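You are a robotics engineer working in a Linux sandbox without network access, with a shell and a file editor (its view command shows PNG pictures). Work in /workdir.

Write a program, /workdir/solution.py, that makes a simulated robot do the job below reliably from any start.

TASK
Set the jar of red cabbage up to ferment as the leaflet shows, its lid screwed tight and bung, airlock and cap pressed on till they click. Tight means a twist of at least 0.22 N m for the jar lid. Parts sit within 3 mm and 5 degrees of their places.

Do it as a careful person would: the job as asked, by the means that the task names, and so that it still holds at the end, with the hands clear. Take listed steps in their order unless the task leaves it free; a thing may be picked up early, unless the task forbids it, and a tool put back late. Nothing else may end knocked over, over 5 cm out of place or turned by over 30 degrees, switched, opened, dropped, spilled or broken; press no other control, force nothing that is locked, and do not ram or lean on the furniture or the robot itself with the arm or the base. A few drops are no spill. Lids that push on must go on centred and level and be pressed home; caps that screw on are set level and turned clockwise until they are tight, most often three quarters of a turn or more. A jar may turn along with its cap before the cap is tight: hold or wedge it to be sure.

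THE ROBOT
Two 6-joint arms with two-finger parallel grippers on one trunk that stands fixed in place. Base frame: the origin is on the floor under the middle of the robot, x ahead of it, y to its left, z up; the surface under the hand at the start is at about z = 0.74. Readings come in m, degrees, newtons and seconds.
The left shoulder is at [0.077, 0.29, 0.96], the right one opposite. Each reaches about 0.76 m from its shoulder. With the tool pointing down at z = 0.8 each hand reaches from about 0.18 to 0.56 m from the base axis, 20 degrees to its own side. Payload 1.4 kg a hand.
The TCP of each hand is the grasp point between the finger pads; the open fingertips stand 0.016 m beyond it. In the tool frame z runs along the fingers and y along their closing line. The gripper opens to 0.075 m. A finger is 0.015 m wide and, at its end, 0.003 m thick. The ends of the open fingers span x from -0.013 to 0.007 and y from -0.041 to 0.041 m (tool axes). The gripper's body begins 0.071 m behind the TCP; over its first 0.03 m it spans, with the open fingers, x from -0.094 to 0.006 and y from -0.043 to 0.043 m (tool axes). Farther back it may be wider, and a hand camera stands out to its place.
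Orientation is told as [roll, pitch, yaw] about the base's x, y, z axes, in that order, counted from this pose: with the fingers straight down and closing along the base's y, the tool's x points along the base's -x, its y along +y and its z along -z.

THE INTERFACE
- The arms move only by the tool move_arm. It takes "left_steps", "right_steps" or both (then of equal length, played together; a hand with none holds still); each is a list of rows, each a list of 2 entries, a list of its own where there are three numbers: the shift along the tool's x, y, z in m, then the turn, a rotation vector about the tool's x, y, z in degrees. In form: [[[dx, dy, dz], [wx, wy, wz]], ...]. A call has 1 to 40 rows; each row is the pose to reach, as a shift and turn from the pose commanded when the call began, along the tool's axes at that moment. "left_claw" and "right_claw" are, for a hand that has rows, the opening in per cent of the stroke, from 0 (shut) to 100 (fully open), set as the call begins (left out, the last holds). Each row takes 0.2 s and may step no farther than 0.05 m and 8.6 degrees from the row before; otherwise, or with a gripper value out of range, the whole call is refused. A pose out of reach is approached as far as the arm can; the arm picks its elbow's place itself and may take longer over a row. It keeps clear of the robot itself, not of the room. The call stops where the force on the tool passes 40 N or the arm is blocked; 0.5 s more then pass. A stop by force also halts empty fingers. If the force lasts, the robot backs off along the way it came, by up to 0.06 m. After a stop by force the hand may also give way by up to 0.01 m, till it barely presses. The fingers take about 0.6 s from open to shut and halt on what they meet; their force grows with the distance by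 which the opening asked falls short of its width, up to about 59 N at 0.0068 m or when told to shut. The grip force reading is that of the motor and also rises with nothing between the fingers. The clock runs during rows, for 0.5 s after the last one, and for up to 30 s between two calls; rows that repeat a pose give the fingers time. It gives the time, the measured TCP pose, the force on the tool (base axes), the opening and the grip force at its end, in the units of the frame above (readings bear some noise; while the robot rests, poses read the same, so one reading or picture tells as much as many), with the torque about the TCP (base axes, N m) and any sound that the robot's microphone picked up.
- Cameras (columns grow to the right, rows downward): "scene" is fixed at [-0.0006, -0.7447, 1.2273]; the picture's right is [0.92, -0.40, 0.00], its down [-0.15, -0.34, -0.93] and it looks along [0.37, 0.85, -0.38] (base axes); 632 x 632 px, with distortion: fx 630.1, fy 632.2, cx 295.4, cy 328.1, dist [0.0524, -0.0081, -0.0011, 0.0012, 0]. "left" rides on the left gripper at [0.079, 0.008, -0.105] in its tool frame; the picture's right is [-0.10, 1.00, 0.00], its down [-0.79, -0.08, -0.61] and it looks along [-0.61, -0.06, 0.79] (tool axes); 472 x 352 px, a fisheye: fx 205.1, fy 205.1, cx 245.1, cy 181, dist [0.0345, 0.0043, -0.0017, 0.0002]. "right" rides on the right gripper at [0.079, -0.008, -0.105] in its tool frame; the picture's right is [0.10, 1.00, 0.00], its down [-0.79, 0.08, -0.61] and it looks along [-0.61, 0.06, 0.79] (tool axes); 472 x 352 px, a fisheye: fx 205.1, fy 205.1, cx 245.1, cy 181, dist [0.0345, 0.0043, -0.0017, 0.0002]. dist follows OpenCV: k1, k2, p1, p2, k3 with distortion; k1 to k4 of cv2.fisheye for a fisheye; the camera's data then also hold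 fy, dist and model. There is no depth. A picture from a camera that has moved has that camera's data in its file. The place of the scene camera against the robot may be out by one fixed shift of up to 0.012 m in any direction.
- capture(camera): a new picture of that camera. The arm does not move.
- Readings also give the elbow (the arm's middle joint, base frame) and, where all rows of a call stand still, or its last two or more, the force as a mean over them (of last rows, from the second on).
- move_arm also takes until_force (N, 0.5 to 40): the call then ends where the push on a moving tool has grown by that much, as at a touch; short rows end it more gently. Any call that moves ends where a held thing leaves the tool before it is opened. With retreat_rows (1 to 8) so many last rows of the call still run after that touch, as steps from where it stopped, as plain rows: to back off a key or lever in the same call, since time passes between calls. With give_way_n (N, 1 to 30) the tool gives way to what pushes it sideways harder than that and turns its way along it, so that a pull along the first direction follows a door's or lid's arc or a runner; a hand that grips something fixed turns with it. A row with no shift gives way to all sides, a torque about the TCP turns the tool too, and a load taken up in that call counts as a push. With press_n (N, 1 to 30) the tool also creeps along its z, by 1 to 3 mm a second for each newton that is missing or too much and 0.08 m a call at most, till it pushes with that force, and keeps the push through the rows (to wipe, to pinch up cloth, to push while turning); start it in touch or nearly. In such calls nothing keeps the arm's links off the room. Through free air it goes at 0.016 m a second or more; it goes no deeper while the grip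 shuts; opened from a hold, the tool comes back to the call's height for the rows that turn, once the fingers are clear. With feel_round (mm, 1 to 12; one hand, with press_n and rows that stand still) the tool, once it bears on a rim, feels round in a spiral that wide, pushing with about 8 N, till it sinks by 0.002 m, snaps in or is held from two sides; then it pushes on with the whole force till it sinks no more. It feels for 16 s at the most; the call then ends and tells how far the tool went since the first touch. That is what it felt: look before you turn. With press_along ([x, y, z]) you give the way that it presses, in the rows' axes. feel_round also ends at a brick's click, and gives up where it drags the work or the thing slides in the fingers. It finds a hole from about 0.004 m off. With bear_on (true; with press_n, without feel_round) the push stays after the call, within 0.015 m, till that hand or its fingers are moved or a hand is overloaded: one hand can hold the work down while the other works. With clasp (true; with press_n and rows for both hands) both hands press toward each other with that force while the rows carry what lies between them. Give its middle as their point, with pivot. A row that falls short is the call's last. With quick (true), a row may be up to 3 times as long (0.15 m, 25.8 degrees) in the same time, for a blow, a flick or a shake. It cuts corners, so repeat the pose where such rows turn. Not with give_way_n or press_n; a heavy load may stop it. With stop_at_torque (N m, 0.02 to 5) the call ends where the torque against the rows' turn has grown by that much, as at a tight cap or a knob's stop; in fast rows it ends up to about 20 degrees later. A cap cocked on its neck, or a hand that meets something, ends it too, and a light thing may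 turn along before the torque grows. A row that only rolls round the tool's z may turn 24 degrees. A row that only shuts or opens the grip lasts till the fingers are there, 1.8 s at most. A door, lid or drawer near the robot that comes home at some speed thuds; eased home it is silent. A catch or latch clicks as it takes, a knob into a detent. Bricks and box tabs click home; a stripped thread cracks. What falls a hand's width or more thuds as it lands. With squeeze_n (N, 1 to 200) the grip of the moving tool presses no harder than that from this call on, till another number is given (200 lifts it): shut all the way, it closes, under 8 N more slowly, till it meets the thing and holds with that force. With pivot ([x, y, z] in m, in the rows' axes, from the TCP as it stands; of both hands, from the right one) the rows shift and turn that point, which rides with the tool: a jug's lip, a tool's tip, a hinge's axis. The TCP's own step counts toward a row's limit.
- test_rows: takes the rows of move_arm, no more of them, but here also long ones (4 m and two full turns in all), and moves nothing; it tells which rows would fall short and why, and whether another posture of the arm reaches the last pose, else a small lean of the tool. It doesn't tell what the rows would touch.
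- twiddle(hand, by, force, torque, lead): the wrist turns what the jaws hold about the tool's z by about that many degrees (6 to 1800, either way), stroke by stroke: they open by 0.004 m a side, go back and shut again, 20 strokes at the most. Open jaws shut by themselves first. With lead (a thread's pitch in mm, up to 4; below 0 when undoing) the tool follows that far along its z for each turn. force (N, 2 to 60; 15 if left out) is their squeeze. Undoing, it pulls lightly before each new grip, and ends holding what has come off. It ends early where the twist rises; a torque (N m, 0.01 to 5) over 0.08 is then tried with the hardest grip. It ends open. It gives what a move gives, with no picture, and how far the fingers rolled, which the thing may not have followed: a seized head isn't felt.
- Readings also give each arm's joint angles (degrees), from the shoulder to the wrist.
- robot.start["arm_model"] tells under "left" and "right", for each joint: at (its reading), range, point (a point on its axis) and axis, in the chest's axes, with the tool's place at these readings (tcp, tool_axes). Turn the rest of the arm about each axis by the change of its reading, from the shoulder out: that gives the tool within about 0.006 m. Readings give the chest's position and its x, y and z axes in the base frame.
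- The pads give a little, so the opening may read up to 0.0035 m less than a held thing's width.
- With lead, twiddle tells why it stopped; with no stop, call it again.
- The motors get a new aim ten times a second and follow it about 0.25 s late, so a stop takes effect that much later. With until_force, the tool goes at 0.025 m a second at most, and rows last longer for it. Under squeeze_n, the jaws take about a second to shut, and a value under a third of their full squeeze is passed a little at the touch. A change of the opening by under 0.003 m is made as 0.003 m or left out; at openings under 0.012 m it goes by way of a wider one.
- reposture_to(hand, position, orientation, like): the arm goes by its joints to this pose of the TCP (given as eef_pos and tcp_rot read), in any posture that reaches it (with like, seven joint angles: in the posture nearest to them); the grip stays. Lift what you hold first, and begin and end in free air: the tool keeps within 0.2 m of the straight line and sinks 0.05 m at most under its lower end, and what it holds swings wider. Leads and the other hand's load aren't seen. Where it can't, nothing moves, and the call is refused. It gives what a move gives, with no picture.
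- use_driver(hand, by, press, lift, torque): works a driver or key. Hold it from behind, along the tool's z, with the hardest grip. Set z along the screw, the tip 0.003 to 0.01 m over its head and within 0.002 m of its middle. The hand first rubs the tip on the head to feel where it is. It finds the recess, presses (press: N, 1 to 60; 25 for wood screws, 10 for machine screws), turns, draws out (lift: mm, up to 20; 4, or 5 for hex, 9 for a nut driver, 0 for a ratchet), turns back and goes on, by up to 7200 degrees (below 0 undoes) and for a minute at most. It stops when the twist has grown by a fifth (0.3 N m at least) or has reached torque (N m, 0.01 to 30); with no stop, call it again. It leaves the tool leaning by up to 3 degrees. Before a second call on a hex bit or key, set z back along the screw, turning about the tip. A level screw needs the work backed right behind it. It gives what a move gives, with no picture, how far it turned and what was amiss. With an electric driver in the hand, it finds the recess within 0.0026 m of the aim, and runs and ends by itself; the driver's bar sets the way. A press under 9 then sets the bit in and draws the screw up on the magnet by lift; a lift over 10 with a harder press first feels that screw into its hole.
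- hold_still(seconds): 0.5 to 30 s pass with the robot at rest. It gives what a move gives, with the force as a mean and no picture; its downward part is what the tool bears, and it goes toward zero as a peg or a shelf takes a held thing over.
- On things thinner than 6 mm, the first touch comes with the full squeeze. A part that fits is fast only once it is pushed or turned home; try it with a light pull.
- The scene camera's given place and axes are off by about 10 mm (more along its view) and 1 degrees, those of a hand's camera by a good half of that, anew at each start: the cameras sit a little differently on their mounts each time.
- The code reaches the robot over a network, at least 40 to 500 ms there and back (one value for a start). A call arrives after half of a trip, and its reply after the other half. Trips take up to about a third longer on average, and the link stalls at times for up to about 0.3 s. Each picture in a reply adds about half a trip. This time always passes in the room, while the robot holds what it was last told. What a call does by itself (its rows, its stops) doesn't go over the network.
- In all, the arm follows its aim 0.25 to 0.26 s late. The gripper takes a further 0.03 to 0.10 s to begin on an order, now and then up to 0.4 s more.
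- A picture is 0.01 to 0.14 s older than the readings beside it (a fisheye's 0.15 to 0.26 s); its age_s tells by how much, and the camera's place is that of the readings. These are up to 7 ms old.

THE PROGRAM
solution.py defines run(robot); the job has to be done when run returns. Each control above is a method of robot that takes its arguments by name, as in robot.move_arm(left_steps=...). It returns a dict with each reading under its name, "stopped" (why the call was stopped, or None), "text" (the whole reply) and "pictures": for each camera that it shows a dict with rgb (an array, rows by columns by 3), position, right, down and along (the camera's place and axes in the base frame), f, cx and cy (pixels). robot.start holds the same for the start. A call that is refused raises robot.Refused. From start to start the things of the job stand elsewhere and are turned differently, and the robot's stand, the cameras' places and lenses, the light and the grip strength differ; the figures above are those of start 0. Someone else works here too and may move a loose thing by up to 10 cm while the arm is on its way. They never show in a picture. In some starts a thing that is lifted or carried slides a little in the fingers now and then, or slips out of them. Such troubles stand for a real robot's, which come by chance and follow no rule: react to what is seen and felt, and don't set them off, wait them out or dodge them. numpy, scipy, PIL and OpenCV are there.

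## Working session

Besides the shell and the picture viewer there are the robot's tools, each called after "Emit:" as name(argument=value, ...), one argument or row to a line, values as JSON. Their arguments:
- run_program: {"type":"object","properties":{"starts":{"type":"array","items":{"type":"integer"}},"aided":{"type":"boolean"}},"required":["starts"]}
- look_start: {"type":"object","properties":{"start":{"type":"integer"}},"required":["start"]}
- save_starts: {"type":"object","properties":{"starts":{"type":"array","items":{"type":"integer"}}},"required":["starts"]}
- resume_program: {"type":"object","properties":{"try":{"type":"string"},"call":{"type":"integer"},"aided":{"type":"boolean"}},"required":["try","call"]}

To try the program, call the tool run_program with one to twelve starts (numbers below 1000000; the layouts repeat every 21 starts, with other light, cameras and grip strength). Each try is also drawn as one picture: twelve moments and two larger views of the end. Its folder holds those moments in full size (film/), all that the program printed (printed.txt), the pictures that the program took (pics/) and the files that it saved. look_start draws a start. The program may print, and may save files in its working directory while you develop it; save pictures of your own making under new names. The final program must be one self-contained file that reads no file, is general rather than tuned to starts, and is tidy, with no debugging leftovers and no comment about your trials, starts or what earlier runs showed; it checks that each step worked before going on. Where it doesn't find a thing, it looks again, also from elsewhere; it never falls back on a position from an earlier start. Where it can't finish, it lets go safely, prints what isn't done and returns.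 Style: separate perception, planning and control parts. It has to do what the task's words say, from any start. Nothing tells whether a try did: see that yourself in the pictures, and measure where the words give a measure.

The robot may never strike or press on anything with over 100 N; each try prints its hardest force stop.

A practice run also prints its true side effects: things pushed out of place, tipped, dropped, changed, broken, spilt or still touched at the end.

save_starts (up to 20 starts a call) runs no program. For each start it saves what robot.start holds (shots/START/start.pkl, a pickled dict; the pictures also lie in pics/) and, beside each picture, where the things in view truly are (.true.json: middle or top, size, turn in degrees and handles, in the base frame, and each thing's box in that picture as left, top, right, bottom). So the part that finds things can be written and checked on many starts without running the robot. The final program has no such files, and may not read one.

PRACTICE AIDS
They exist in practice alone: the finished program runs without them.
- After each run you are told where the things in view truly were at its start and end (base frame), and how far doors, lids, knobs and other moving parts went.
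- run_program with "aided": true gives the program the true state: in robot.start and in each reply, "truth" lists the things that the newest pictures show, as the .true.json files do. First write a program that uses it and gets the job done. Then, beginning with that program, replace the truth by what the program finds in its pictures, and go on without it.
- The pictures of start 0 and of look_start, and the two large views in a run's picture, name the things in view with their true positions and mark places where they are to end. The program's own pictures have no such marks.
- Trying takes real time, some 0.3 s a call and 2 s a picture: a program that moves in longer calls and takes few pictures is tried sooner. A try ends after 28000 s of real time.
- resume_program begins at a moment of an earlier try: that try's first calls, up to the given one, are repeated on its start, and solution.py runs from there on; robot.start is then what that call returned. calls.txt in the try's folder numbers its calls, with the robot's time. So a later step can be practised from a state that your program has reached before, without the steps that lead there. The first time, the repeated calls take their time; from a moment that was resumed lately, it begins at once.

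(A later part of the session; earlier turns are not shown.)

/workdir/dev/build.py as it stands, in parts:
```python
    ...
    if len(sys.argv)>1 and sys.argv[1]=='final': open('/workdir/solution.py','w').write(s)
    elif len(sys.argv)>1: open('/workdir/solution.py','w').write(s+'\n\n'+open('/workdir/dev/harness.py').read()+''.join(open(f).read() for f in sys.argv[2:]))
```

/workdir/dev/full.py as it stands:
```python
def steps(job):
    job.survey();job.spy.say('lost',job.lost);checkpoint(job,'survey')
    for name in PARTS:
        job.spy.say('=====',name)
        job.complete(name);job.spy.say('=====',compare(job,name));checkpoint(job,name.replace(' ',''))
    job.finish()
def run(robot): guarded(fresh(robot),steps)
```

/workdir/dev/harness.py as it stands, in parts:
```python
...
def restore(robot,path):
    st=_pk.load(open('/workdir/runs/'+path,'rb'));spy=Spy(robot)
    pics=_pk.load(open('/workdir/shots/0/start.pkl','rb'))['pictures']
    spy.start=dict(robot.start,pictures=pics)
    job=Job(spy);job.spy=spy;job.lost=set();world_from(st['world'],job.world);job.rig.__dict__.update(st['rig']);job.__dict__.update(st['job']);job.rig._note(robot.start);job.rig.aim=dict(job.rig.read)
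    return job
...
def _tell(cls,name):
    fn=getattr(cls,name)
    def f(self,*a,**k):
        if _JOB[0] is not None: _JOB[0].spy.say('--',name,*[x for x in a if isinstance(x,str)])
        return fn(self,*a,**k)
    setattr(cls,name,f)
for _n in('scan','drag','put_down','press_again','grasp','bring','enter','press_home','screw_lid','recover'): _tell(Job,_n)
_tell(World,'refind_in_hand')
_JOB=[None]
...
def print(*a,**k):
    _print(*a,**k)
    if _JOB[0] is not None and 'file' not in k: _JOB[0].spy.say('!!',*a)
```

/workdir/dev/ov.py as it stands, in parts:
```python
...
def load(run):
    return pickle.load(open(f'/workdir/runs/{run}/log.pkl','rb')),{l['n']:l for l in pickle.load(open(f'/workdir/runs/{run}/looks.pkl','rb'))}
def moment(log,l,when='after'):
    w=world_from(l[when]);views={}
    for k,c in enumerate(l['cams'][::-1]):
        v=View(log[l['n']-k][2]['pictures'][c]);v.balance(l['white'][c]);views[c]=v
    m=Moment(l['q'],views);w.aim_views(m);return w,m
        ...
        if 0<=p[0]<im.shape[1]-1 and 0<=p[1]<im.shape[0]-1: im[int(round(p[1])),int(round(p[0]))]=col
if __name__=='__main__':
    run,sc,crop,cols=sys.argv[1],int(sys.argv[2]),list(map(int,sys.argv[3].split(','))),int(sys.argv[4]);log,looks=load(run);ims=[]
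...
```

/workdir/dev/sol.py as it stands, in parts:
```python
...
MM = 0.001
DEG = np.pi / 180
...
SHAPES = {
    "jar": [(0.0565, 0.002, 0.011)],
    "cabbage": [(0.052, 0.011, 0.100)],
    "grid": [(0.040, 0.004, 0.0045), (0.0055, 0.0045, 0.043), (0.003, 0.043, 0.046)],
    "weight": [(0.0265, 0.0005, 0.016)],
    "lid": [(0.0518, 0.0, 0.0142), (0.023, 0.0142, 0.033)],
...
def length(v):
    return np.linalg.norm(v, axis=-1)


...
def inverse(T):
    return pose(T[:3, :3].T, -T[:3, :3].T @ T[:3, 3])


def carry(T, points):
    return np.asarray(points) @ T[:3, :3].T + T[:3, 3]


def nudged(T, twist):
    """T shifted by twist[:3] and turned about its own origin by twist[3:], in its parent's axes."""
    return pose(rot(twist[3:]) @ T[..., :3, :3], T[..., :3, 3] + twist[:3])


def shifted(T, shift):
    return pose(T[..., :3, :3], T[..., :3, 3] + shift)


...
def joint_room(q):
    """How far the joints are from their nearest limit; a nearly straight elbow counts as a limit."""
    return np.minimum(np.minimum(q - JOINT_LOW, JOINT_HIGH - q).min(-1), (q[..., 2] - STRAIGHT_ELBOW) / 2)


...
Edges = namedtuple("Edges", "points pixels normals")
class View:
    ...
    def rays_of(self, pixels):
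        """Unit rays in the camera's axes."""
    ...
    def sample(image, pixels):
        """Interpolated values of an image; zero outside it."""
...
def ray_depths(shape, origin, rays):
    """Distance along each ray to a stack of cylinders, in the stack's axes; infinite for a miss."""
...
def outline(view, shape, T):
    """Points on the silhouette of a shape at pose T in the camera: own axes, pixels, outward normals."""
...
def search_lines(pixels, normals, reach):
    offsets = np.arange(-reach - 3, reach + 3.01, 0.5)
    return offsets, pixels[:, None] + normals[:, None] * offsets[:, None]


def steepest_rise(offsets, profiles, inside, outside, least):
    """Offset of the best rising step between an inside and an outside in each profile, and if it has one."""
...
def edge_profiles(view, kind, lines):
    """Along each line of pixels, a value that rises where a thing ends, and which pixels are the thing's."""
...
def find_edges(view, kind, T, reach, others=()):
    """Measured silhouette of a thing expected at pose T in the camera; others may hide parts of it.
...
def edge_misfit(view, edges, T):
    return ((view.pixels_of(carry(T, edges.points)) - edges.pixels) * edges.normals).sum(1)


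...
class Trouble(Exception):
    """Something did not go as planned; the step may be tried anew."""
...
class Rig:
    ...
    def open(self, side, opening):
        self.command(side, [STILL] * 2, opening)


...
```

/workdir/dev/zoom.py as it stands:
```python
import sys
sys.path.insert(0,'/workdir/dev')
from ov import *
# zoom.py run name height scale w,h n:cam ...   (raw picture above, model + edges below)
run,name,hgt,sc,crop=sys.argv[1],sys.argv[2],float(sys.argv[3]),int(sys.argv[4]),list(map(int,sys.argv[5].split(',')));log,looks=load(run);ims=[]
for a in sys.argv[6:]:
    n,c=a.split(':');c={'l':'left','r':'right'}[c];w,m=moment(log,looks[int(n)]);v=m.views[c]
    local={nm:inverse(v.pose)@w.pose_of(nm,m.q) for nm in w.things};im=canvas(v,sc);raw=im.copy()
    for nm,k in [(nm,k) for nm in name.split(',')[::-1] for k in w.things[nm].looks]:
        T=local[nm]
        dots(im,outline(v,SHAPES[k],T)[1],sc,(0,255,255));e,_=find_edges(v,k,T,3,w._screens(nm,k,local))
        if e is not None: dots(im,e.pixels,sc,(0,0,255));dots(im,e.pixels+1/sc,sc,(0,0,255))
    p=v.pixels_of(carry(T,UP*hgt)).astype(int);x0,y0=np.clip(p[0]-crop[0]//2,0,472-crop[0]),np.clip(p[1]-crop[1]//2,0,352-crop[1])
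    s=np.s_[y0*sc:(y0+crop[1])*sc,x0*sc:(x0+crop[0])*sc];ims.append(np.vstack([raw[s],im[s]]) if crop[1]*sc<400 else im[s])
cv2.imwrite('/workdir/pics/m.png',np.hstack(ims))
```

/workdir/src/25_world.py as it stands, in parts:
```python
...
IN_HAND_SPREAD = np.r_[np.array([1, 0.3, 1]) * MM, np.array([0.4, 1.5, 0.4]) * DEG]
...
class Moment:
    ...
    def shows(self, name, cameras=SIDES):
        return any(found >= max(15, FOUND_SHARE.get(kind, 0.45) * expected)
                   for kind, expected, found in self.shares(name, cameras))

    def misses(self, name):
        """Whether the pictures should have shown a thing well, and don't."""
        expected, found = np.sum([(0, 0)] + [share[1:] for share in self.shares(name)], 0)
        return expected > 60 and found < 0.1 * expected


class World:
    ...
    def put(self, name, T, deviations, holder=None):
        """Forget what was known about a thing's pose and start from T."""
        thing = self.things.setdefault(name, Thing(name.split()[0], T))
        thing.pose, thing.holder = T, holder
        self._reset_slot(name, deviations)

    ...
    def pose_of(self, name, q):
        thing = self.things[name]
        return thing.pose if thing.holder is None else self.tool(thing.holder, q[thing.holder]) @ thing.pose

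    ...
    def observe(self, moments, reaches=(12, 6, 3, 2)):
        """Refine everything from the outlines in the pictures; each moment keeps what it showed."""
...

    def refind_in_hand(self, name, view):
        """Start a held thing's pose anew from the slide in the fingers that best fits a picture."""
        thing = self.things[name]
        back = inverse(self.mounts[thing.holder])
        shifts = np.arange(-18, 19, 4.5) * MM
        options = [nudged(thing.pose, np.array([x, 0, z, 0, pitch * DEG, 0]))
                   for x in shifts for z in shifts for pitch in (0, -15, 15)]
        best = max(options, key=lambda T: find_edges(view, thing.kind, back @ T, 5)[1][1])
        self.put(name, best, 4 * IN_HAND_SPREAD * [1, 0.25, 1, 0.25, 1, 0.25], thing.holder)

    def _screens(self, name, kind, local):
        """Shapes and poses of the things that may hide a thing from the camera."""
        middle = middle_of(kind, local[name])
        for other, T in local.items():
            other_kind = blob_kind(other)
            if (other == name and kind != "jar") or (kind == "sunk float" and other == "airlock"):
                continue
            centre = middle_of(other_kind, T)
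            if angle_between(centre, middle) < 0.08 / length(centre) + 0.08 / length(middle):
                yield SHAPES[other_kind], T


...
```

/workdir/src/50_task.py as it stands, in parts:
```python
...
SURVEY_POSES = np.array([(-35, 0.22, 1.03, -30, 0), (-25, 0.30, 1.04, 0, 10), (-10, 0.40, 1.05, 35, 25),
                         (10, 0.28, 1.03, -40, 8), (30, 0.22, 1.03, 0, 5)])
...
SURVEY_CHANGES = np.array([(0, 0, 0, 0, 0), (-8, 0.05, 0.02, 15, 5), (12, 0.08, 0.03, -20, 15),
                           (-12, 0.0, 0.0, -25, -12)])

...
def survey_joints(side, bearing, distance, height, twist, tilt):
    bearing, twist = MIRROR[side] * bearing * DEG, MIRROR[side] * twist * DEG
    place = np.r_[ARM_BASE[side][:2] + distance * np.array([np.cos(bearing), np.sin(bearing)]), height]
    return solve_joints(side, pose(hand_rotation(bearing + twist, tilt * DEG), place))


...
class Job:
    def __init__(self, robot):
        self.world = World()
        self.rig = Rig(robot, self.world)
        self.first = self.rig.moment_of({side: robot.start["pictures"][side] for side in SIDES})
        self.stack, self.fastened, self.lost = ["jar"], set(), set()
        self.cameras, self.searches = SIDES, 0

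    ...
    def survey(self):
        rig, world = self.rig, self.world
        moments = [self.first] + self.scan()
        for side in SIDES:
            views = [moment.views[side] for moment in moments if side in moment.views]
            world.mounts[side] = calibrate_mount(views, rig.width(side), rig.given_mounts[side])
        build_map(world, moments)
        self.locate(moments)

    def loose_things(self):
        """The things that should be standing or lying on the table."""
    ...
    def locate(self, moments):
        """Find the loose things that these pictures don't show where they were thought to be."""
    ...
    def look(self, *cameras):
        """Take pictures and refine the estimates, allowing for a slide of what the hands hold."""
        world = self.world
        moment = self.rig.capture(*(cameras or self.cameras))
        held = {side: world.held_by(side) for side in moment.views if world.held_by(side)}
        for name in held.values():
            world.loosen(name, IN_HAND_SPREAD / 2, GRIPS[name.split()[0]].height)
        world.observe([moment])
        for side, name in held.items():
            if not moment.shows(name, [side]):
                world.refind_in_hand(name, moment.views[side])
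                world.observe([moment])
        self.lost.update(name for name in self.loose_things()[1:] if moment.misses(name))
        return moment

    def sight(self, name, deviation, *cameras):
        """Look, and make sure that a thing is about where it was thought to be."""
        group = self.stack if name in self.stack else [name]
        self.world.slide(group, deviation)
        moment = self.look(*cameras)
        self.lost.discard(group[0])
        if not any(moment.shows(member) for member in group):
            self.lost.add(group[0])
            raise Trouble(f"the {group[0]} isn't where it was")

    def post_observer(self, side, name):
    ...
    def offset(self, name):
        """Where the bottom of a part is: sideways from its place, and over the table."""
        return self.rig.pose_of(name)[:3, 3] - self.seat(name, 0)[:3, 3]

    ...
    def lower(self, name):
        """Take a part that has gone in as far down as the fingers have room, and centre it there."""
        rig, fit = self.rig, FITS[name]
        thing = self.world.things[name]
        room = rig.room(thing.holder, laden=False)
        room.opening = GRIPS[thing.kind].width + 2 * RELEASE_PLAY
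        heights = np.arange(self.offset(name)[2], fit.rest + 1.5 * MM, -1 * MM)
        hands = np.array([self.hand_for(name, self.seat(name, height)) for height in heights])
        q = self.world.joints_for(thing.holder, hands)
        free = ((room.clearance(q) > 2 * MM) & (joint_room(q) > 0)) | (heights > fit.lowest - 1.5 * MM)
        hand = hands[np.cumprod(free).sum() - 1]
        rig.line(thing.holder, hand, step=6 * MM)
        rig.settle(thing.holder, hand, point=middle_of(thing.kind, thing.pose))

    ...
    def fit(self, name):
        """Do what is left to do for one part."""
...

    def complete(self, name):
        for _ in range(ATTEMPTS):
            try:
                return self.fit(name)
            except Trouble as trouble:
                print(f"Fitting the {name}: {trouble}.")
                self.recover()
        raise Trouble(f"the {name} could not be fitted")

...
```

View /workdir/pics/m.png

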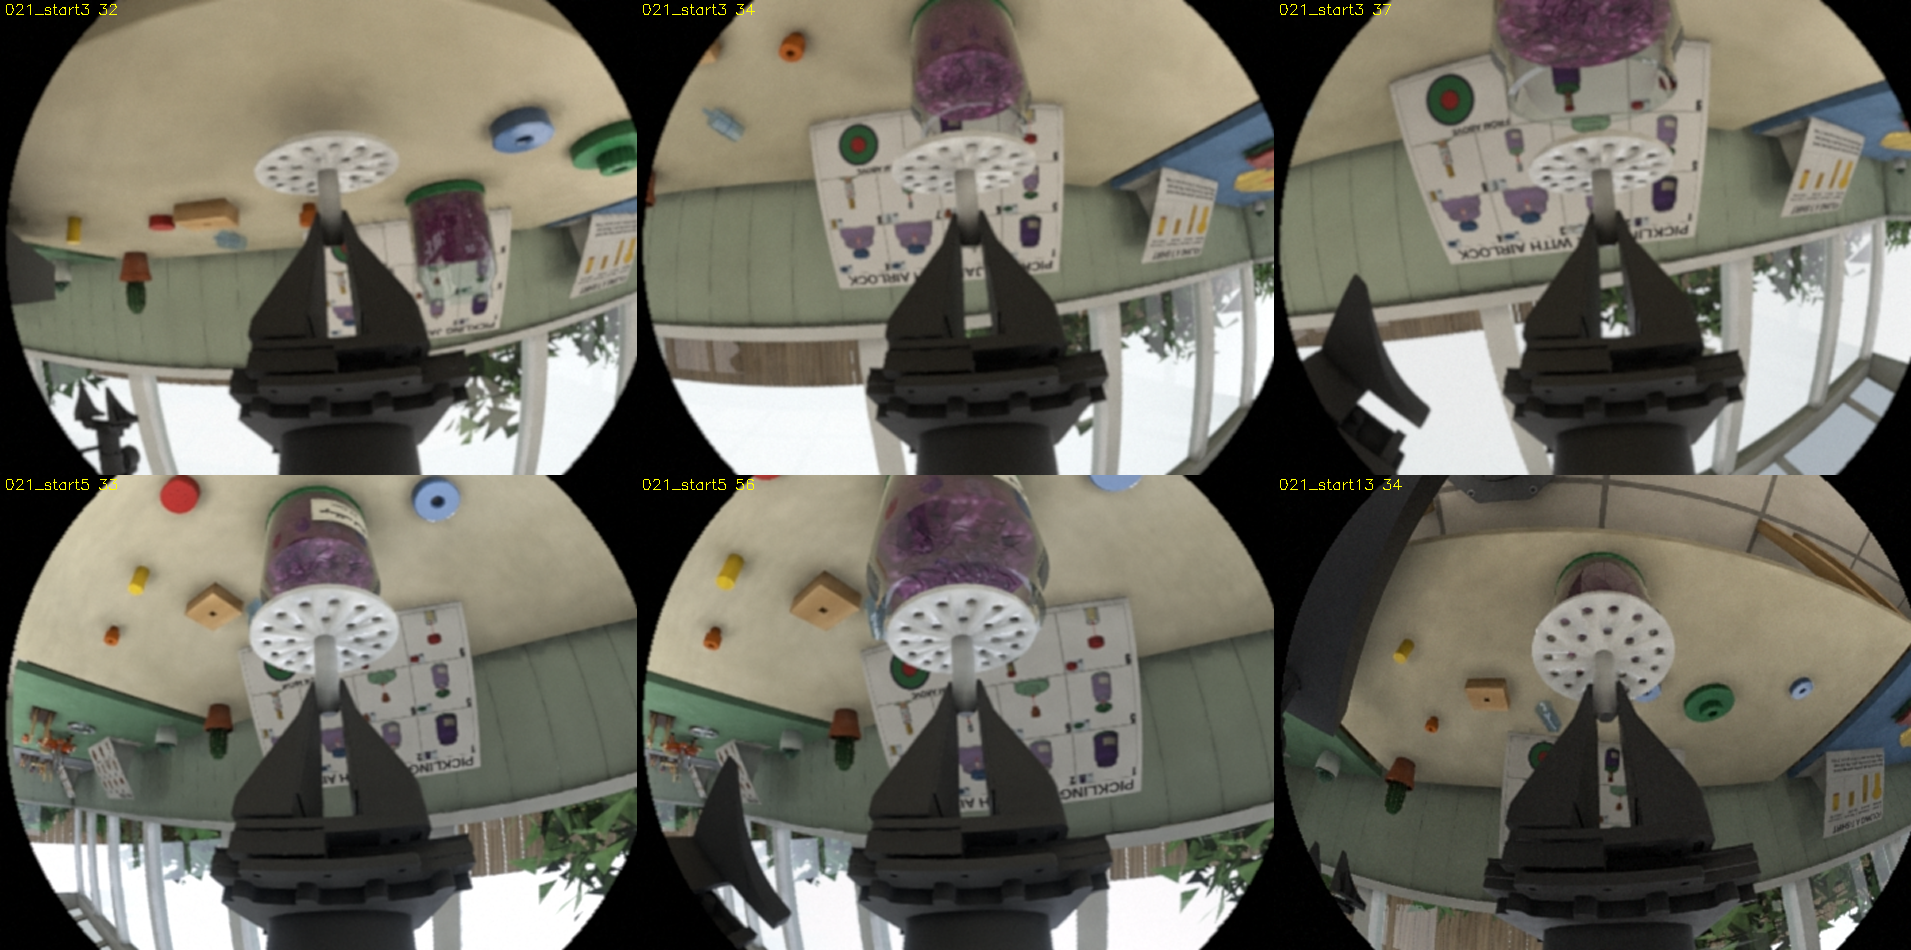

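```bash
cd /workdir && cut -c1-260 runs/021_start5/trace.txt | sed -n 200,240p; python3 dev/zoom.py 021_start5 "weight 2" 0.008 4 130,95 113:l 117:l 117:r 122:l
```

```text
   seen l.cab:32/126 l.jar:0/25 l.grid:59/151 l.w1:125/158 l.w2:53/139 l.bung:41/44 l.float:52/52 l.cap:9/16 l.airlock:7/62 r.cab:30/123 r.jar:49/88 r.grid:2/159 r.w1:52/56 r.w2:60/70 r.lid:72/72 r.cap:70/70 r.airlock:105/112
   held weight 2 true[ -1.  -1. 160.] tilt7 est[  1.2  -0.8 157.1] tilt0.4 err[ 2.2  0.2 -2.9] inhand [ 1.9  0.9 10.6] sd [0.3 0.2 0.5]
-- refind_in_hand weight 2
   seen l.cab:31/126 l.jar:0/25 l.grid:56/151 l.w1:123/156 l.w2:56/140 l.bung:41/44 l.float:52/52 l.cap:9/16 l.airlock:7/62 r.cab:31/122 r.jar:49/88 r.grid:2/159 r.w1:51/55 r.w2:57/69 r.lid:72/72 r.cap:70/70 r.airlock:104/112
   held weight 2 true[ -1.  -1. 160.] tilt7 est[  1.5  -1.  156.9] tilt0.4 err[ 2.5  0.  -3.1] inhand [ 1.7  0.9 11.2] sd [0.4 0.2 0.6]
#123 t204 move l n3 d[-0.4  1.  -0.8]  -> p[551.2  70.8 907. ] F[ 1.5 -1.  -0.9] M[0.0, 0.0, -0.04] w51.8 g25  
#124 t205 move l n3 d[-1.1 -0.2 -0.8]  -> p[551.6  70.6 908.6] F[-0.1 -0.2 -1.7] M[0.02, 0.0, 0.01] w51.8 g26  
#125 capture left
#126 capture right
   seen l.cab:37/126 l.jar:0/26 l.grid:57/151 l.w1:127/158 l.w2:56/143 l.bung:42/44 l.float:52/52 l.airlock:6/61 r.cab:35/114 r.jar:49/88 r.grid:1/158 r.w1:50/54 r.w2:59/67 r.lid:72/72 r.cap:70/70 r.airlock:103/112
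   held weight 2 true[ -1.   0. 159.] tilt7 est[  1.5  -0.2 156.4] tilt0.3 err[ 2.5 -0.2 -2.6] inhand [ 1.8  0.8 11.1] sd [0.3 0.2 0.5]
-- refind_in_hand weight 2
   seen l.cab:36/126 l.jar:0/26 l.grid:57/151 l.w1:127/158 l.w2:60/143 l.bung:42/44 l.float:52/52 l.airlock:7/61 r.cab:34/114 r.jar:49/87 r.grid:2/158 r.w1:49/53 r.w2:55/67 r.lid:72/72 r.cap:70/70 r.airlock:103/112
   held weight 2 true[ -1.   0. 159.] tilt7 est[  1.8  -0.3 156.3] tilt0.4 err[ 2.8 -0.3 -2.7] inhand [ 1.6  0.8 11.5] sd [0.4 0.2 0.6]
#127 t208 move l n3 d[-0.9  0.1 -0.9]  -> p[552.4  69.7 912.1] F[-1.9  0.7 -1.3] M[0.02, -0.01, -0.01] w51.8 g26  
#128 t209 move l n3 d[0.9 0.3 0.3]  -> p[552.   71.  910.8] F[ 0.8 -0.3 -0.6] M[0.03, 0.0, 0.0] w51.8 g26  
#129 capture left
#130 capture right
   seen l.cab:33/127 l.jar:0/25 l.grid:65/153 l.w1:118/156 l.w2:67/140 l.bung:41/44 l.float:52/52 l.airlock:9/62 r.cab:35/116 r.jar:47/87 r.grid:12/164 r.w1:50/53 r.w2:57/70 r.lid:72/72 r.cap:70/70 r.airlock:104/112
   held weight 2 true[ -1.   0. 161.] tilt7 est[  1.9   0.2 158.9] tilt0.2 err[ 2.9  0.2 -2.1] inhand [ 1.7  0.8 11.2] sd [0.3 0.2 0.5]
#131 t212 move l n8 d[10.6  0.1 12.4]  -> p[551.2  70.7 895.5] F[ 0.3  0.  -0.4] M[0.0, 0.04, 0.01] w51.8 g25  
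#132 capture left
#133 capture right
   seen l.cab:40/138 l.jar:4/40 l.grid:13/129 l.w1:97/129 l.w2:28/135 l.bung:42/44 l.float:53/53 l.cap:18/23 l.airlock:3/53 r.cab:32/118 r.jar:47/87 r.grid:5/151 r.w1:35/40 r.w2:40/62 r.lid:71/71 r.cap:70/70 r.airlock:104/112
   held weight 2 true[ -1.   1. 147.] tilt7 est[  1.2   0.8 143.7] tilt0.4 err[ 2.2 -0.2 -3.3] inhand [ 1.9  0.8 10.9] sd [0.3 0.2 0.5]
-- refind_in_hand weight 2
   seen l.cab:37/137 l.jar:5/40 l.grid:13/179 l.w1:101/157 l.w2:53/93 l.bung:42/44 l.float:53/53 l.cap:18/22 l.airlock:2/51 r.cab:33/118 r.jar:50/88 r.grid:5/155 r.w1:40/53 r.w2:38/43 r.lid:71/71 r.cap:70/70 r.airlock:102/112
   held weight 2 true[  0.   0. 112.] tilt0 est[  0.3   0.  109.6] tilt7.3 err[ 0.3  0.  -2.4] inhand [25.7  0.8 35.2] sd [0.4 0.2 0.7]
```

View /workdir/pics/m.png

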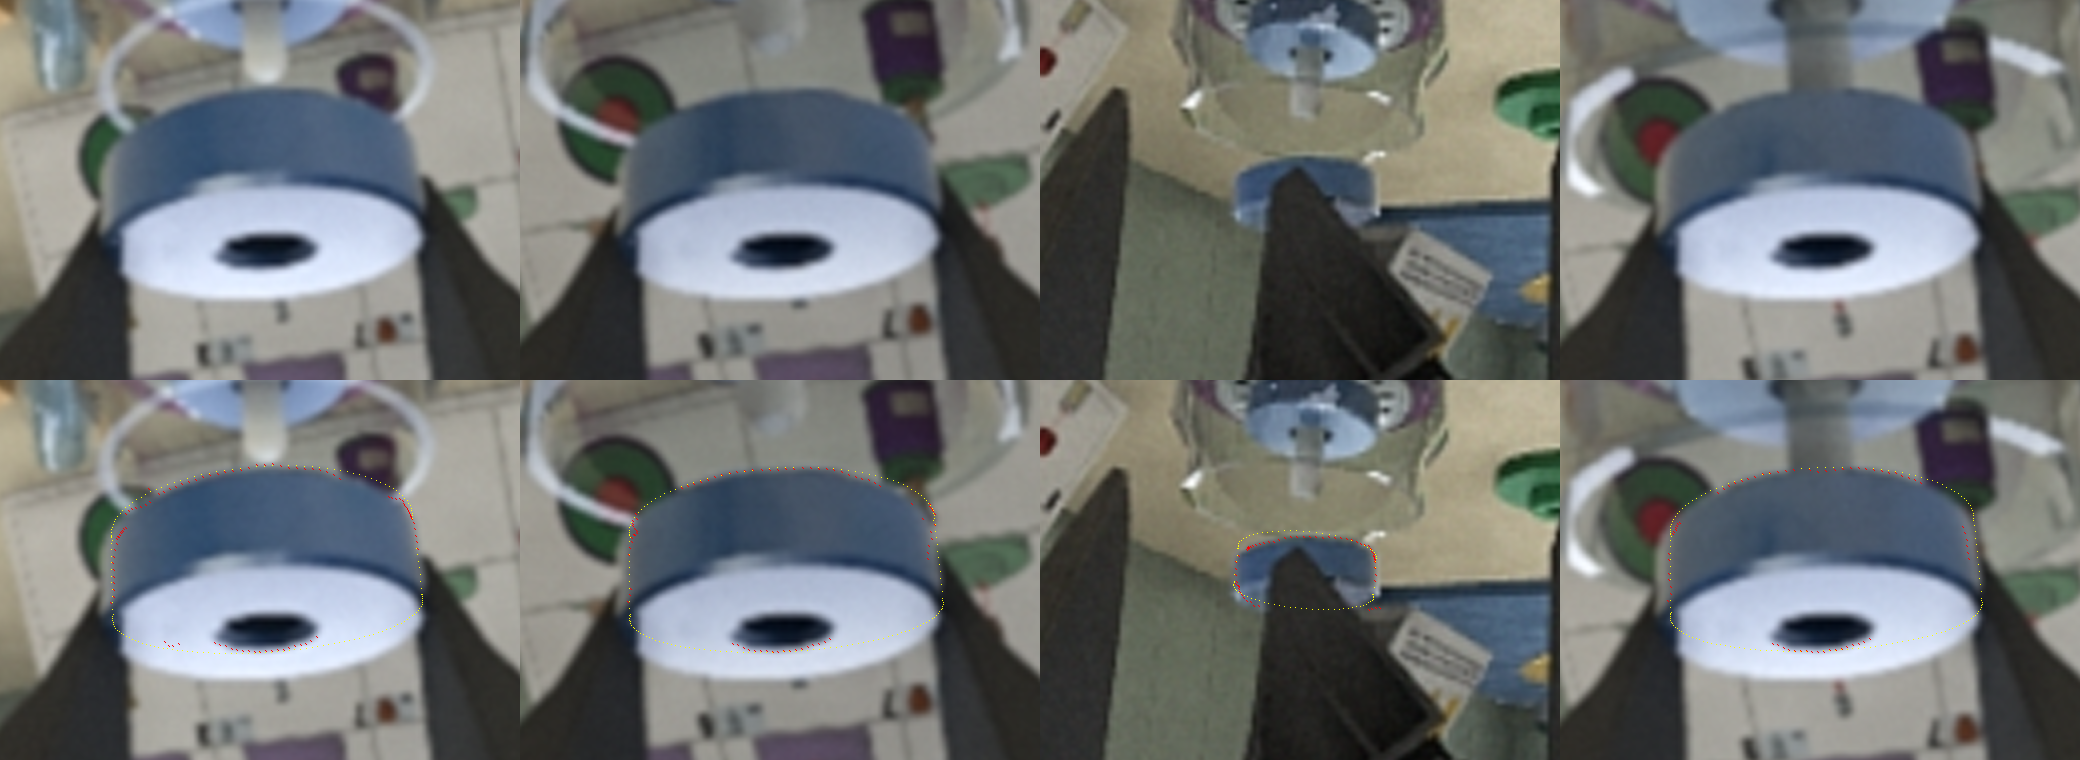

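```bash
cd /workdir && cp -r src /tmp/src_021 && python3 - <<'E'
import re
p='src/25_world.py';s=open(p).read()
a=s.index('    def refind_in_hand');b=s.index('    def _screens')
s=s[:a]+'''    def better_pose(self, name, moment):
        """A pose of a thing, slid in the fingers or over the table, that the pictures bear out
        far better than the present one; None if there is none."""
        thing = self.things[name]
        if thing.holder:
            steps, turns = np.arange(-18, 19, 4.5) * MM, np.array([0, -15, 15]) * DEG
            twists = [(x, 0, z, 0, turn, 0) for x in steps for z in steps for turn in turns]
        else:
            steps = np.arange(-0.1, 0.101, 0.01)
            twists = [(x, y, 0, 0, 0, 0) for x in steps for y in steps if np.hypot(x, y) < 0.11]
        camera = thing.holder or next(iter(moment.views))
        view = moment.views[camera]
        local = {other: inverse(view.pose) @ self.pose_of(other, moment.q) for other in self.things}
        frame = local[name] @ inverse(thing.pose)

        def counts(T):
            local[name] = frame @ T
            return sum((np.array(find_edges(view, kind, local[name], 5, self._screens(name, kind, local))[1])
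                        for kind in thing.looks), np.zeros(2))

        best = max((nudged(thing.pose, np.array(twist)) for twist in twists), key=lambda T: counts(T)[1])
        expected, found = counts(best)
        return best if found > max(1.6 * counts(thing.pose)[1] + 10, 0.6 * expected * bool(thing.holder)) else None

'''+s[b:]
open(p,'w').write(s)
p='src/50_task.py';s=open(p).read()
s=s.replace('''            if not moment.shows(name, [side]):
                world.refind_in_hand(name, moment.views[side])
                world.observe([moment])
''','''            slid = None if moment.shows(name) else world.better_pose(name, moment)
            if slid is not None:
                world.put(name, slid, IN_HAND_SPREAD * [4, 1, 4, 1, 4, 1], side)
                world.observe([moment])
''')
s=s.replace('''        self.lost.discard(group[0])
        if not any(moment.shows(member) for member in group):
            self.lost.add(group[0])
            raise Trouble(f"the {group[0]} isn't where it was")
''','''        name = group[0]
        self.lost.discard(name)
        if any(moment.shows(member) for member in group):
            return
        doubtful = name not in self.searched and (name != "jar" or moment.misses(name))
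        if doubtful or self.world.better_pose(name, moment) is not None:
            self.lost.add(name)
            raise Trouble(f"the {name} isn't where it was")
''')
s=s.replace('''            self.locate(moments)
        if name in self.lost:''','''            self.locate(moments)
            self.searched.add(name)
        if name in self.lost:''')
s=s.replace('''self.stack, self.fastened, self.lost = ["jar"], set(), set()''','''self.stack, self.fastened, self.lost, self.searched = ["jar"], set(), set(), set()''')
s=s.replace('''    def complete(self, name):
''','''    def complete(self, name):
        self.searched = set()
''')
s=s.replace("heights = np.arange(self.offset(name)[2], fit.rest + 1.5 * MM, -1 * MM)","heights = np.arange(max(self.offset(name)[2], fit.rest + 2 * MM), fit.rest + 1.5 * MM, -1 * MM)")
s=s.replace("(-12, 0.0, 0.0, -25, -12)])","(-12, 0.0, -0.03, -25, 5)])")
open(p,'w').write(s)
p='dev/harness.py';s=open(p).read()
s=s.replace("_tell(World,'refind_in_hand')","_tell(World,'better_pose')").replace("job.lost=set();","job.lost=set();job.searched=set();")
open(p,'w').write(s)
E
python3 dev/build.py dev dev/full.py && python3 - <<'E'
import sys,time
sys.path.insert(0,'/workdir/dev')
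from ov import *
for ch in SURVEY_CHANGES:
    print(ch,[round(float(joint_room(survey_joints('left',*v))/DEG)) for v in SURVEY_POSES+ch])
rng=np.random.default_rng(0)
for run,n,name in(('021_start13',34,'jar'),('021_start5',33,'jar'),('021_start3',34,'jar'),('021_start3',34,'grid'),('021_start5',122,'weight 2'),('021_start5',133,'weight 2')):
    log=pickle.load(open(f'/workdir/runs/{run}/log.pkl','rb'));L=[l for l in pickle.load(open(f'/workdir/runs/{run}/looks.pkl','rb')) if l['n']==n][0]
    w,m=moment(log,L);t=time.time();print(run,n,name,w.better_pose(name,m),time.time()-t)
    if name=='jar':
        T0=w.things['jar'].pose
        for d in(0.012,0.02,0.04,0.09):
            a=rng.uniform(0,6.3);w.things['jar'].pose=shifted(T0,d*np.array([np.cos(a),np.sin(a),0]));b=w.better_pose(name,m);print('   ',d,None if b is None else (b-T0)[:3,3]*1000)
E
```

```text
[0. 0. 0. 0. 0.] [1, 7, 13, 6, 5]
[-8.    0.05  0.02 15.    5.  ] [0, 5, -6, 6, 5]
[ 12.     0.08   0.03 -20.    15.  ] [2, 14, 16, 1, 13]
[-12.     0.    -0.03 -25.     5.  ] [10, 19, 30, 13, 15]
021_start13 34 jar None 2.0585436820983887
    0.012 None
    0.02 None
    0.04 [8.67 0.21 0.  ]
    0.09 [-0.49  9.35  0.  ]
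021_start5 33 jar None 2.5924084186553955
    0.012 [-5.2 -1.   0. ]
    0.02 [-2.77 -0.16  0.  ]
    0.04 [-1.1   4.84  0.  ]
    0.09 [-0.47  0.61  0.  ]
021_start3 34 jar None 2.092883348464966
    0.012 [-1.52 -3.35  0.  ]
    0.02 None
    0.04 [ 6.58 -6.4   0.  ]
    0.09 [ 9.99 -8.45  0.  ]
021_start3 34 grid None 0.73917555809021
021_start5 122 weight 2 None 1.0069849491119385
021_start5 133 weight 2 [[-0.88  0.14 -0.45  0.03]
 [ 0.17  0.99 -0.03  0.  ]
 [ 0.44 -0.1  -0.89  0.04]
 [ 0.    0.    0.    1.  ]] 1.026942491531372
```

```bash
cd /workdir && cat > dev/edgevar.py <<'E'
import sys
sys.path.insert(0,'/workdir/dev')
from ov import *
import sol
from collections import defaultdict
def contrast_slope(view,lines,space):
    c=view.sample(view.linear,lines)
    if space!=1: c=np.maximum(c,0)**space
    s=np.zeros(c.shape[:2]);d=c[:,4:]+c[:,3:-1]-c[:,1:-3]-c[:,:-4]
    s[:,2:-2]=length(d);return s,length(c)
def pick(offsets,slope,valid0,bonus):
    valid=np.zeros(slope.shape,bool);valid[:,6:-6]=valid0
    valid[:,1:-1]&=(slope[:,1:-1]>=slope[:,2:])&(slope[:,1:-1]>=slope[:,:-2])
    b=np.ones(slope.shape);b[:,6:-6]=bonus
    best=np.argmax(slope*b*valid*(1-0.5*np.abs(offsets)/offsets[-1]),1).clip(3,len(offsets)-4)
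    rows,near=np.arange(len(slope)),np.arange(-3,4)
    peak=slope[rows[:,None],best[:,None]+near];peak=np.maximum(peak-0.6*peak[:,3:4],0)
    return offsets[best]+0.5*(peak@near)/(peak.sum(1)+1e-9),valid[rows,best],slope[rows,best],best
def variants(view,kind,T,reach,others):
    points,pixels,normals=outline(view,SHAPES[kind],T)
    shown=(view.sample(view.light,pixels+3*normals)>0.05)&(view.sample(view.hand,pixels)<0.5)
    X=carry(T,points)
    for shape,other in others:
        back=inverse(other);rays=view.rays_of(pixels[shown]+normals[shown])@other[:3,:3]
        shown[shown]=ray_depths(shape,back[:3,3],rays)>np.linalg.norm(X[shown],axis=1)-2*MM
    points,pixels,normals=points[shown],pixels[shown],normals[shown]
    if len(points)<30: return
    offsets,lines=search_lines(pixels,normals,reach)
    profiles,own=edge_profiles(view,kind,lines);free=(view.sample(view.robot,lines)<0.3)&(view.sample(view.light,lines)>0.1);clear=~own&free
    o,f=steepest_rise(offsets,profiles,own,clear,0.08)
    if f.mean()<0.2: return
    mk=lambda o,f:Edges(points[f],(pixels+normals*o[:,None])[f],normals[f])
    out={'mask':(mk(o,f),f.mean())}
    mv=own[:,:-12]&clear[:,12:]&clear[:,10:-2]
    for nm,sp in(('lin',1),('gam',1/2.2),('mid',0.7)):
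        s,l=contrast_slope(view,lines,sp)
        g,gf,st,best=pick(offsets,s,free[:,12:]&free[:,10:-2]&free[:,:-12],np.where(mv,2,1))
        gf&=st/l[np.arange(len(l)),best]>0.2*sp
        out[nm]=(mk(g,gf),gf.mean())
    return out
if __name__=='__main__':
    st=defaultdict(list)
    for run in sys.argv[1:]:
        log,looks=load(run)
        for n in list(looks)[::2]:
            w,m=moment(log,looks[n])
            for c,v in m.views.items():
                local={nm:inverse(v.pose)@w.pose_of(nm,m.q) for nm in w.things}
                for nm,t in w.things.items():
                    k=t.kind;T=local[nm]
                    if k in('jar','stand','airlock') or length(T[:3,3])>0.3: continue
                    where='held' if t.holder==c else 'obs' if t.holder else 'table' if w.pose_of(nm,m.q)[2,3]<0.76 else 'jar'
                    r=variants(v,k,T,3,list(w._screens(nm,k,local)))
                    for var,(e,sh) in (r or {}).items():
                        if len(e.points)<15: continue
                        mis=-edge_misfit(v,e,T);A=np.c_[e.normals,np.ones(len(mis))];x=np.zeros(3)
                        for _ in range(8):
                            wt=1/(1+((mis-A@x)/0.6)**2)**2;x=np.linalg.solve(A.T*wt@A+np.eye(3)*0.5,A.T*wt@mis)
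                        st[k,where,var].append((sh,x[2],np.hypot(x[0],x[1]),np.median(np.abs(mis-A@x)),(np.abs(mis-A@x)<0.7).mean()*sh))
    for key in sorted(st):
        a=np.array(st[key]);print('%-7s %-6s %-5s n%3d share %.2f (p10 %.2f) swell %+.2f sd %.2f shift %.2f mad %.2f good %.2f'%(*key,len(a),a[:,0].mean(),np.percentile(a[:,0],10),np.median(a[:,1]),a[:,1].std(),np.median(a[:,2]),np.median(a[:,3]),a[:,4].mean()))
E
python3 dev/edgevar.py 020_start1 020_start2 020_start3 020_start4 021_start1 021_start5 | grep -v " mid "
```

```text
bung    held   gam   n 10 share 0.91 (p10 0.85) swell -0.38 sd 0.26 shift 0.22 mad 0.32 good 0.64
bung    held   lin   n 10 share 0.90 (p10 0.82) swell +0.01 sd 0.22 shift 0.17 mad 0.30 good 0.62
bung    held   mask  n 10 share 0.77 (p10 0.69) swell +0.03 sd 0.24 shift 0.15 mad 0.31 good 0.53
bung    jar    gam   n 38 share 0.96 (p10 0.86) swell -0.12 sd 0.18 shift 0.31 mad 0.18 good 0.84
bung    jar    lin   n 38 share 0.94 (p10 0.82) swell +0.14 sd 0.16 shift 0.24 mad 0.18 good 0.81
bung    jar    mask  n 38 share 0.79 (p10 0.63) swell +0.19 sd 0.18 shift 0.21 mad 0.17 good 0.70
bung    obs    gam   n  5 share 0.92 (p10 0.79) swell -0.08 sd 0.08 shift 0.29 mad 0.25 good 0.80
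bung    obs    lin   n  5 share 0.92 (p10 0.78) swell +0.23 sd 0.13 shift 0.29 mad 0.24 good 0.81
bung    obs    mask  n  4 share 0.70 (p10 0.61) swell +0.36 sd 0.06 shift 0.36 mad 0.17 good 0.64
bung    table  gam   n 21 share 1.00 (p10 1.00) swell -0.25 sd 0.19 shift 0.14 mad 0.17 good 0.88
bung    table  lin   n 21 share 1.00 (p10 0.99) swell +0.04 sd 0.15 shift 0.15 mad 0.17 good 0.89
bung    table  mask  n 21 share 0.98 (p10 0.92) swell +0.07 sd 0.15 shift 0.16 mad 0.17 good 0.88
cap     held   gam   n  8 share 0.99 (p10 0.98) swell -0.42 sd 0.31 shift 0.26 mad 0.20 good 0.82
cap     held   lin   n  8 share 0.97 (p10 0.96) swell -0.04 sd 0.34 shift 0.23 mad 0.18 good 0.81
cap     held   mask  n  8 share 0.85 (p10 0.58) swell -0.01 sd 0.28 shift 0.19 mad 0.17 good 0.70
cap     jar    gam   n  1 share 1.00 (p10 1.00) swell -0.69 sd 0.00 shift 0.13 mad 0.13 good 0.98
cap     jar    lin   n  1 share 1.00 (p10 1.00) swell -0.36 sd 0.00 shift 0.04 mad 0.14 good 0.98
cap     jar    mask  n  1 share 1.00 (p10 1.00) swell -0.31 sd 0.00 shift 0.05 mad 0.13 good 0.98
cap     obs    gam   n  2 share 0.97 (p10 0.97) swell -0.38 sd 0.08 shift 0.28 mad 0.31 good 0.72
cap     obs    lin   n  2 share 0.99 (p10 0.98) swell -0.04 sd 0.07 shift 0.18 mad 0.28 good 0.74
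cap     obs    mask  n  2 share 0.81 (p10 0.76) swell -0.02 sd 0.10 shift 0.16 mad 0.28 good 0.63
cap     table  gam   n 16 share 0.99 (p10 0.99) swell -0.40 sd 0.28 shift 0.31 mad 0.13 good 0.96
cap     table  lin   n 16 share 0.99 (p10 0.95) swell -0.07 sd 0.27 shift 0.27 mad 0.12 good 0.96
cap     table  mask  n 16 share 0.89 (p10 0.68) swell -0.03 sd 0.26 shift 0.25 mad 0.12 good 0.88
float   held   gam   n  7 share 0.93 (p10 0.89) swell -0.60 sd 0.15 shift 0.19 mad 0.18 good 0.81
float   held   lin   n  7 share 0.92 (p10 0.89) swell +0.07 sd 0.08 shift 0.15 mad 0.23 good 0.82
float   held   mask  n  7 share 0.89 (p10 0.82) swell -0.10 sd 0.17 shift 0.08 mad 0.27 good 0.75
float   obs    gam   n  2 share 1.00 (p10 1.00) swell -0.35 sd 0.04 shift 0.10 mad 0.10 good 0.92
float   obs    lin   n  2 share 1.00 (p10 1.00) swell +0.14 sd 0.03 shift 0.17 mad 0.12 good 0.95
float   obs    mask  n  2 share 0.92 (p10 0.89) swell +0.15 sd 0.03 shift 0.18 mad 0.12 good 0.89
float   table  gam   n 12 share 0.99 (p10 0.95) swell -0.36 sd 0.13 shift 0.23 mad 0.16 good 0.85
float   table  lin   n 12 share 0.99 (p10 0.97) swell -0.03 sd 0.09 shift 0.25 mad 0.15 good 0.85
float   table  mask  n 12 share 0.96 (p10 0.89) swell +0.02 sd 0.26 shift 0.24 mad 0.15 good 0.78
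grid    held   gam   n 13 share 0.95 (p10 0.90) swell +0.49 sd 0.36 shift 0.72 mad 0.24 good 0.81
grid    held   lin   n 13 share 0.96 (p10 0.91) swell +0.33 sd 0.33 shift 0.74 mad 0.23 good 0.80
grid    held   mask  n 13 share 0.60 (p10 0.45) swell +0.26 sd 0.38 shift 0.66 mad 0.16 good 0.54
grid    jar    gam   n 59 share 0.94 (p10 0.88) swell +0.41 sd 0.35 shift 0.97 mad 0.23 good 0.71
grid    jar    lin   n 59 share 0.95 (p10 0.89) swell +0.23 sd 0.28 shift 0.90 mad 0.22 good 0.73
grid    jar    mask  n 59 share 0.59 (p10 0.31) swell +0.26 sd 0.29 shift 1.08 mad 0.18 good 0.52
grid    obs    gam   n  5 share 0.96 (p10 0.96) swell +0.05 sd 0.38 shift 0.62 mad 0.36 good 0.57
grid    obs    lin   n  5 share 0.97 (p10 0.96) swell -0.04 sd 0.35 shift 0.63 mad 0.40 good 0.57
grid    obs    mask  n  5 share 0.53 (p10 0.48) swell +0.52 sd 0.21 shift 1.08 mad 0.31 good 0.40
grid    table  gam   n  6 share 0.98 (p10 0.96) swell +0.66 sd 0.35 shift 1.67 mad 0.14 good 0.90
grid    table  lin   n  6 share 0.98 (p10 0.96) swell +0.53 sd 0.34 shift 1.64 mad 0.14 good 0.90
grid    table  mask  n  6 share 0.95 (p10 0.91) swell +0.52 sd 0.34 shift 1.65 mad 0.15 good 0.87
lid     held   gam   n 11 share 0.95 (p10 0.92) swell -0.31 sd 0.26 shift 0.43 mad 0.40 good 0.63
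lid     held   lin   n 11 share 0.94 (p10 0.92) swell -0.07 sd 0.24 shift 0.44 mad 0.41 good 0.64
lid     held   mask  n 11 share 0.66 (p10 0.56) swell +0.09 sd 0.12 shift 0.41 mad 0.28 good 0.52
lid     jar    gam   n 94 share 0.97 (p10 0.94) swell -0.21 sd 0.28 shift 0.28 mad 0.33 good 0.71
lid     jar    lin   n 94 share 0.97 (p10 0.94) swell -0.03 sd 0.26 shift 0.26 mad 0.33 good 0.73
lid     jar    mask  n 94 share 0.80 (p10 0.62) swell +0.04 sd 0.28 shift 0.30 mad 0.28 good 0.60
lid     obs    gam   n  6 share 0.99 (p10 0.99) swell -0.36 sd 0.16 shift 0.28 mad 0.29 good 0.76
lid     obs    lin   n  6 share 0.98 (p10 0.97) swell -0.15 sd 0.18 shift 0.26 mad 0.29 good 0.73
lid     obs    mask  n  6 share 0.87 (p10 0.83) swell -0.08 sd 0.19 shift 0.33 mad 0.27 good 0.70
lid     table  gam   n  8 share 0.99 (p10 0.96) swell -0.37 sd 0.19 shift 0.16 mad 0.26 good 0.82
lid     table  lin   n  8 share 0.98 (p10 0.96) swell -0.05 sd 0.24 shift 0.20 mad 0.23 good 0.81
lid     table  mask  n  8 share 0.88 (p10 0.71) swell +0.07 sd 0.25 shift 0.23 mad 0.22 good 0.77
weight  held   gam   n 22 share 0.93 (p10 0.75) swell +0.12 sd 0.47 shift 0.51 mad 0.31 good 0.64
weight  held   lin   n 22 share 0.93 (p10 0.77) swell +0.18 sd 0.42 shift 0.53 mad 0.31 good 0.64
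weight  held   mask  n 22 share 0.68 (p10 0.53) swell +0.09 sd 0.41 shift 0.42 mad 0.22 good 0.50
weight  jar    gam   n 53 share 0.98 (p10 0.94) swell -0.09 sd 0.41 shift 0.58 mad 0.52 good 0.55
weight  jar    lin   n 53 share 0.97 (p10 0.92) swell -0.08 sd 0.39 shift 0.53 mad 0.48 good 0.55
weight  jar    mask  n 44 share 0.66 (p10 0.36) swell -0.13 sd 0.40 shift 0.46 mad 0.35 good 0.44
weight  obs    gam   n  7 share 0.97 (p10 0.93) swell -0.03 sd 0.33 shift 0.59 mad 0.55 good 0.61
weight  obs    lin   n  7 share 0.97 (p10 0.93) swell +0.12 sd 0.26 shift 0.68 mad 0.44 good 0.61
weight  obs    mask  n  7 share 0.70 (p10 0.51) swell -0.03 sd 0.34 shift 0.64 mad 0.36 good 0.45
weight  table  gam   n 24 share 0.99 (p10 0.96) swell -0.37 sd 0.29 shift 0.44 mad 0.20 good 0.85
weight  table  lin   n 24 share 0.98 (p10 0.95) swell -0.24 sd 0.31 shift 0.32 mad 0.21 good 0.82
weight  table  mask  n 24 share 0.90 (p10 0.79) swell -0.01 sd 0.32 shift 0.27 mad 0.20 good 0.81/workdir/dev/edgevar.py:38: RuntimeWarning: invalid value encountered in divide
  gf&=st/l[np.arange(len(l)),best]>0.2*sp
/workdir/dev/edgevar.py:38: RuntimeWarning: divide by zero encountered in divide
  gf&=st/l[np.arange(len(l)),best]>0.2*sp
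```

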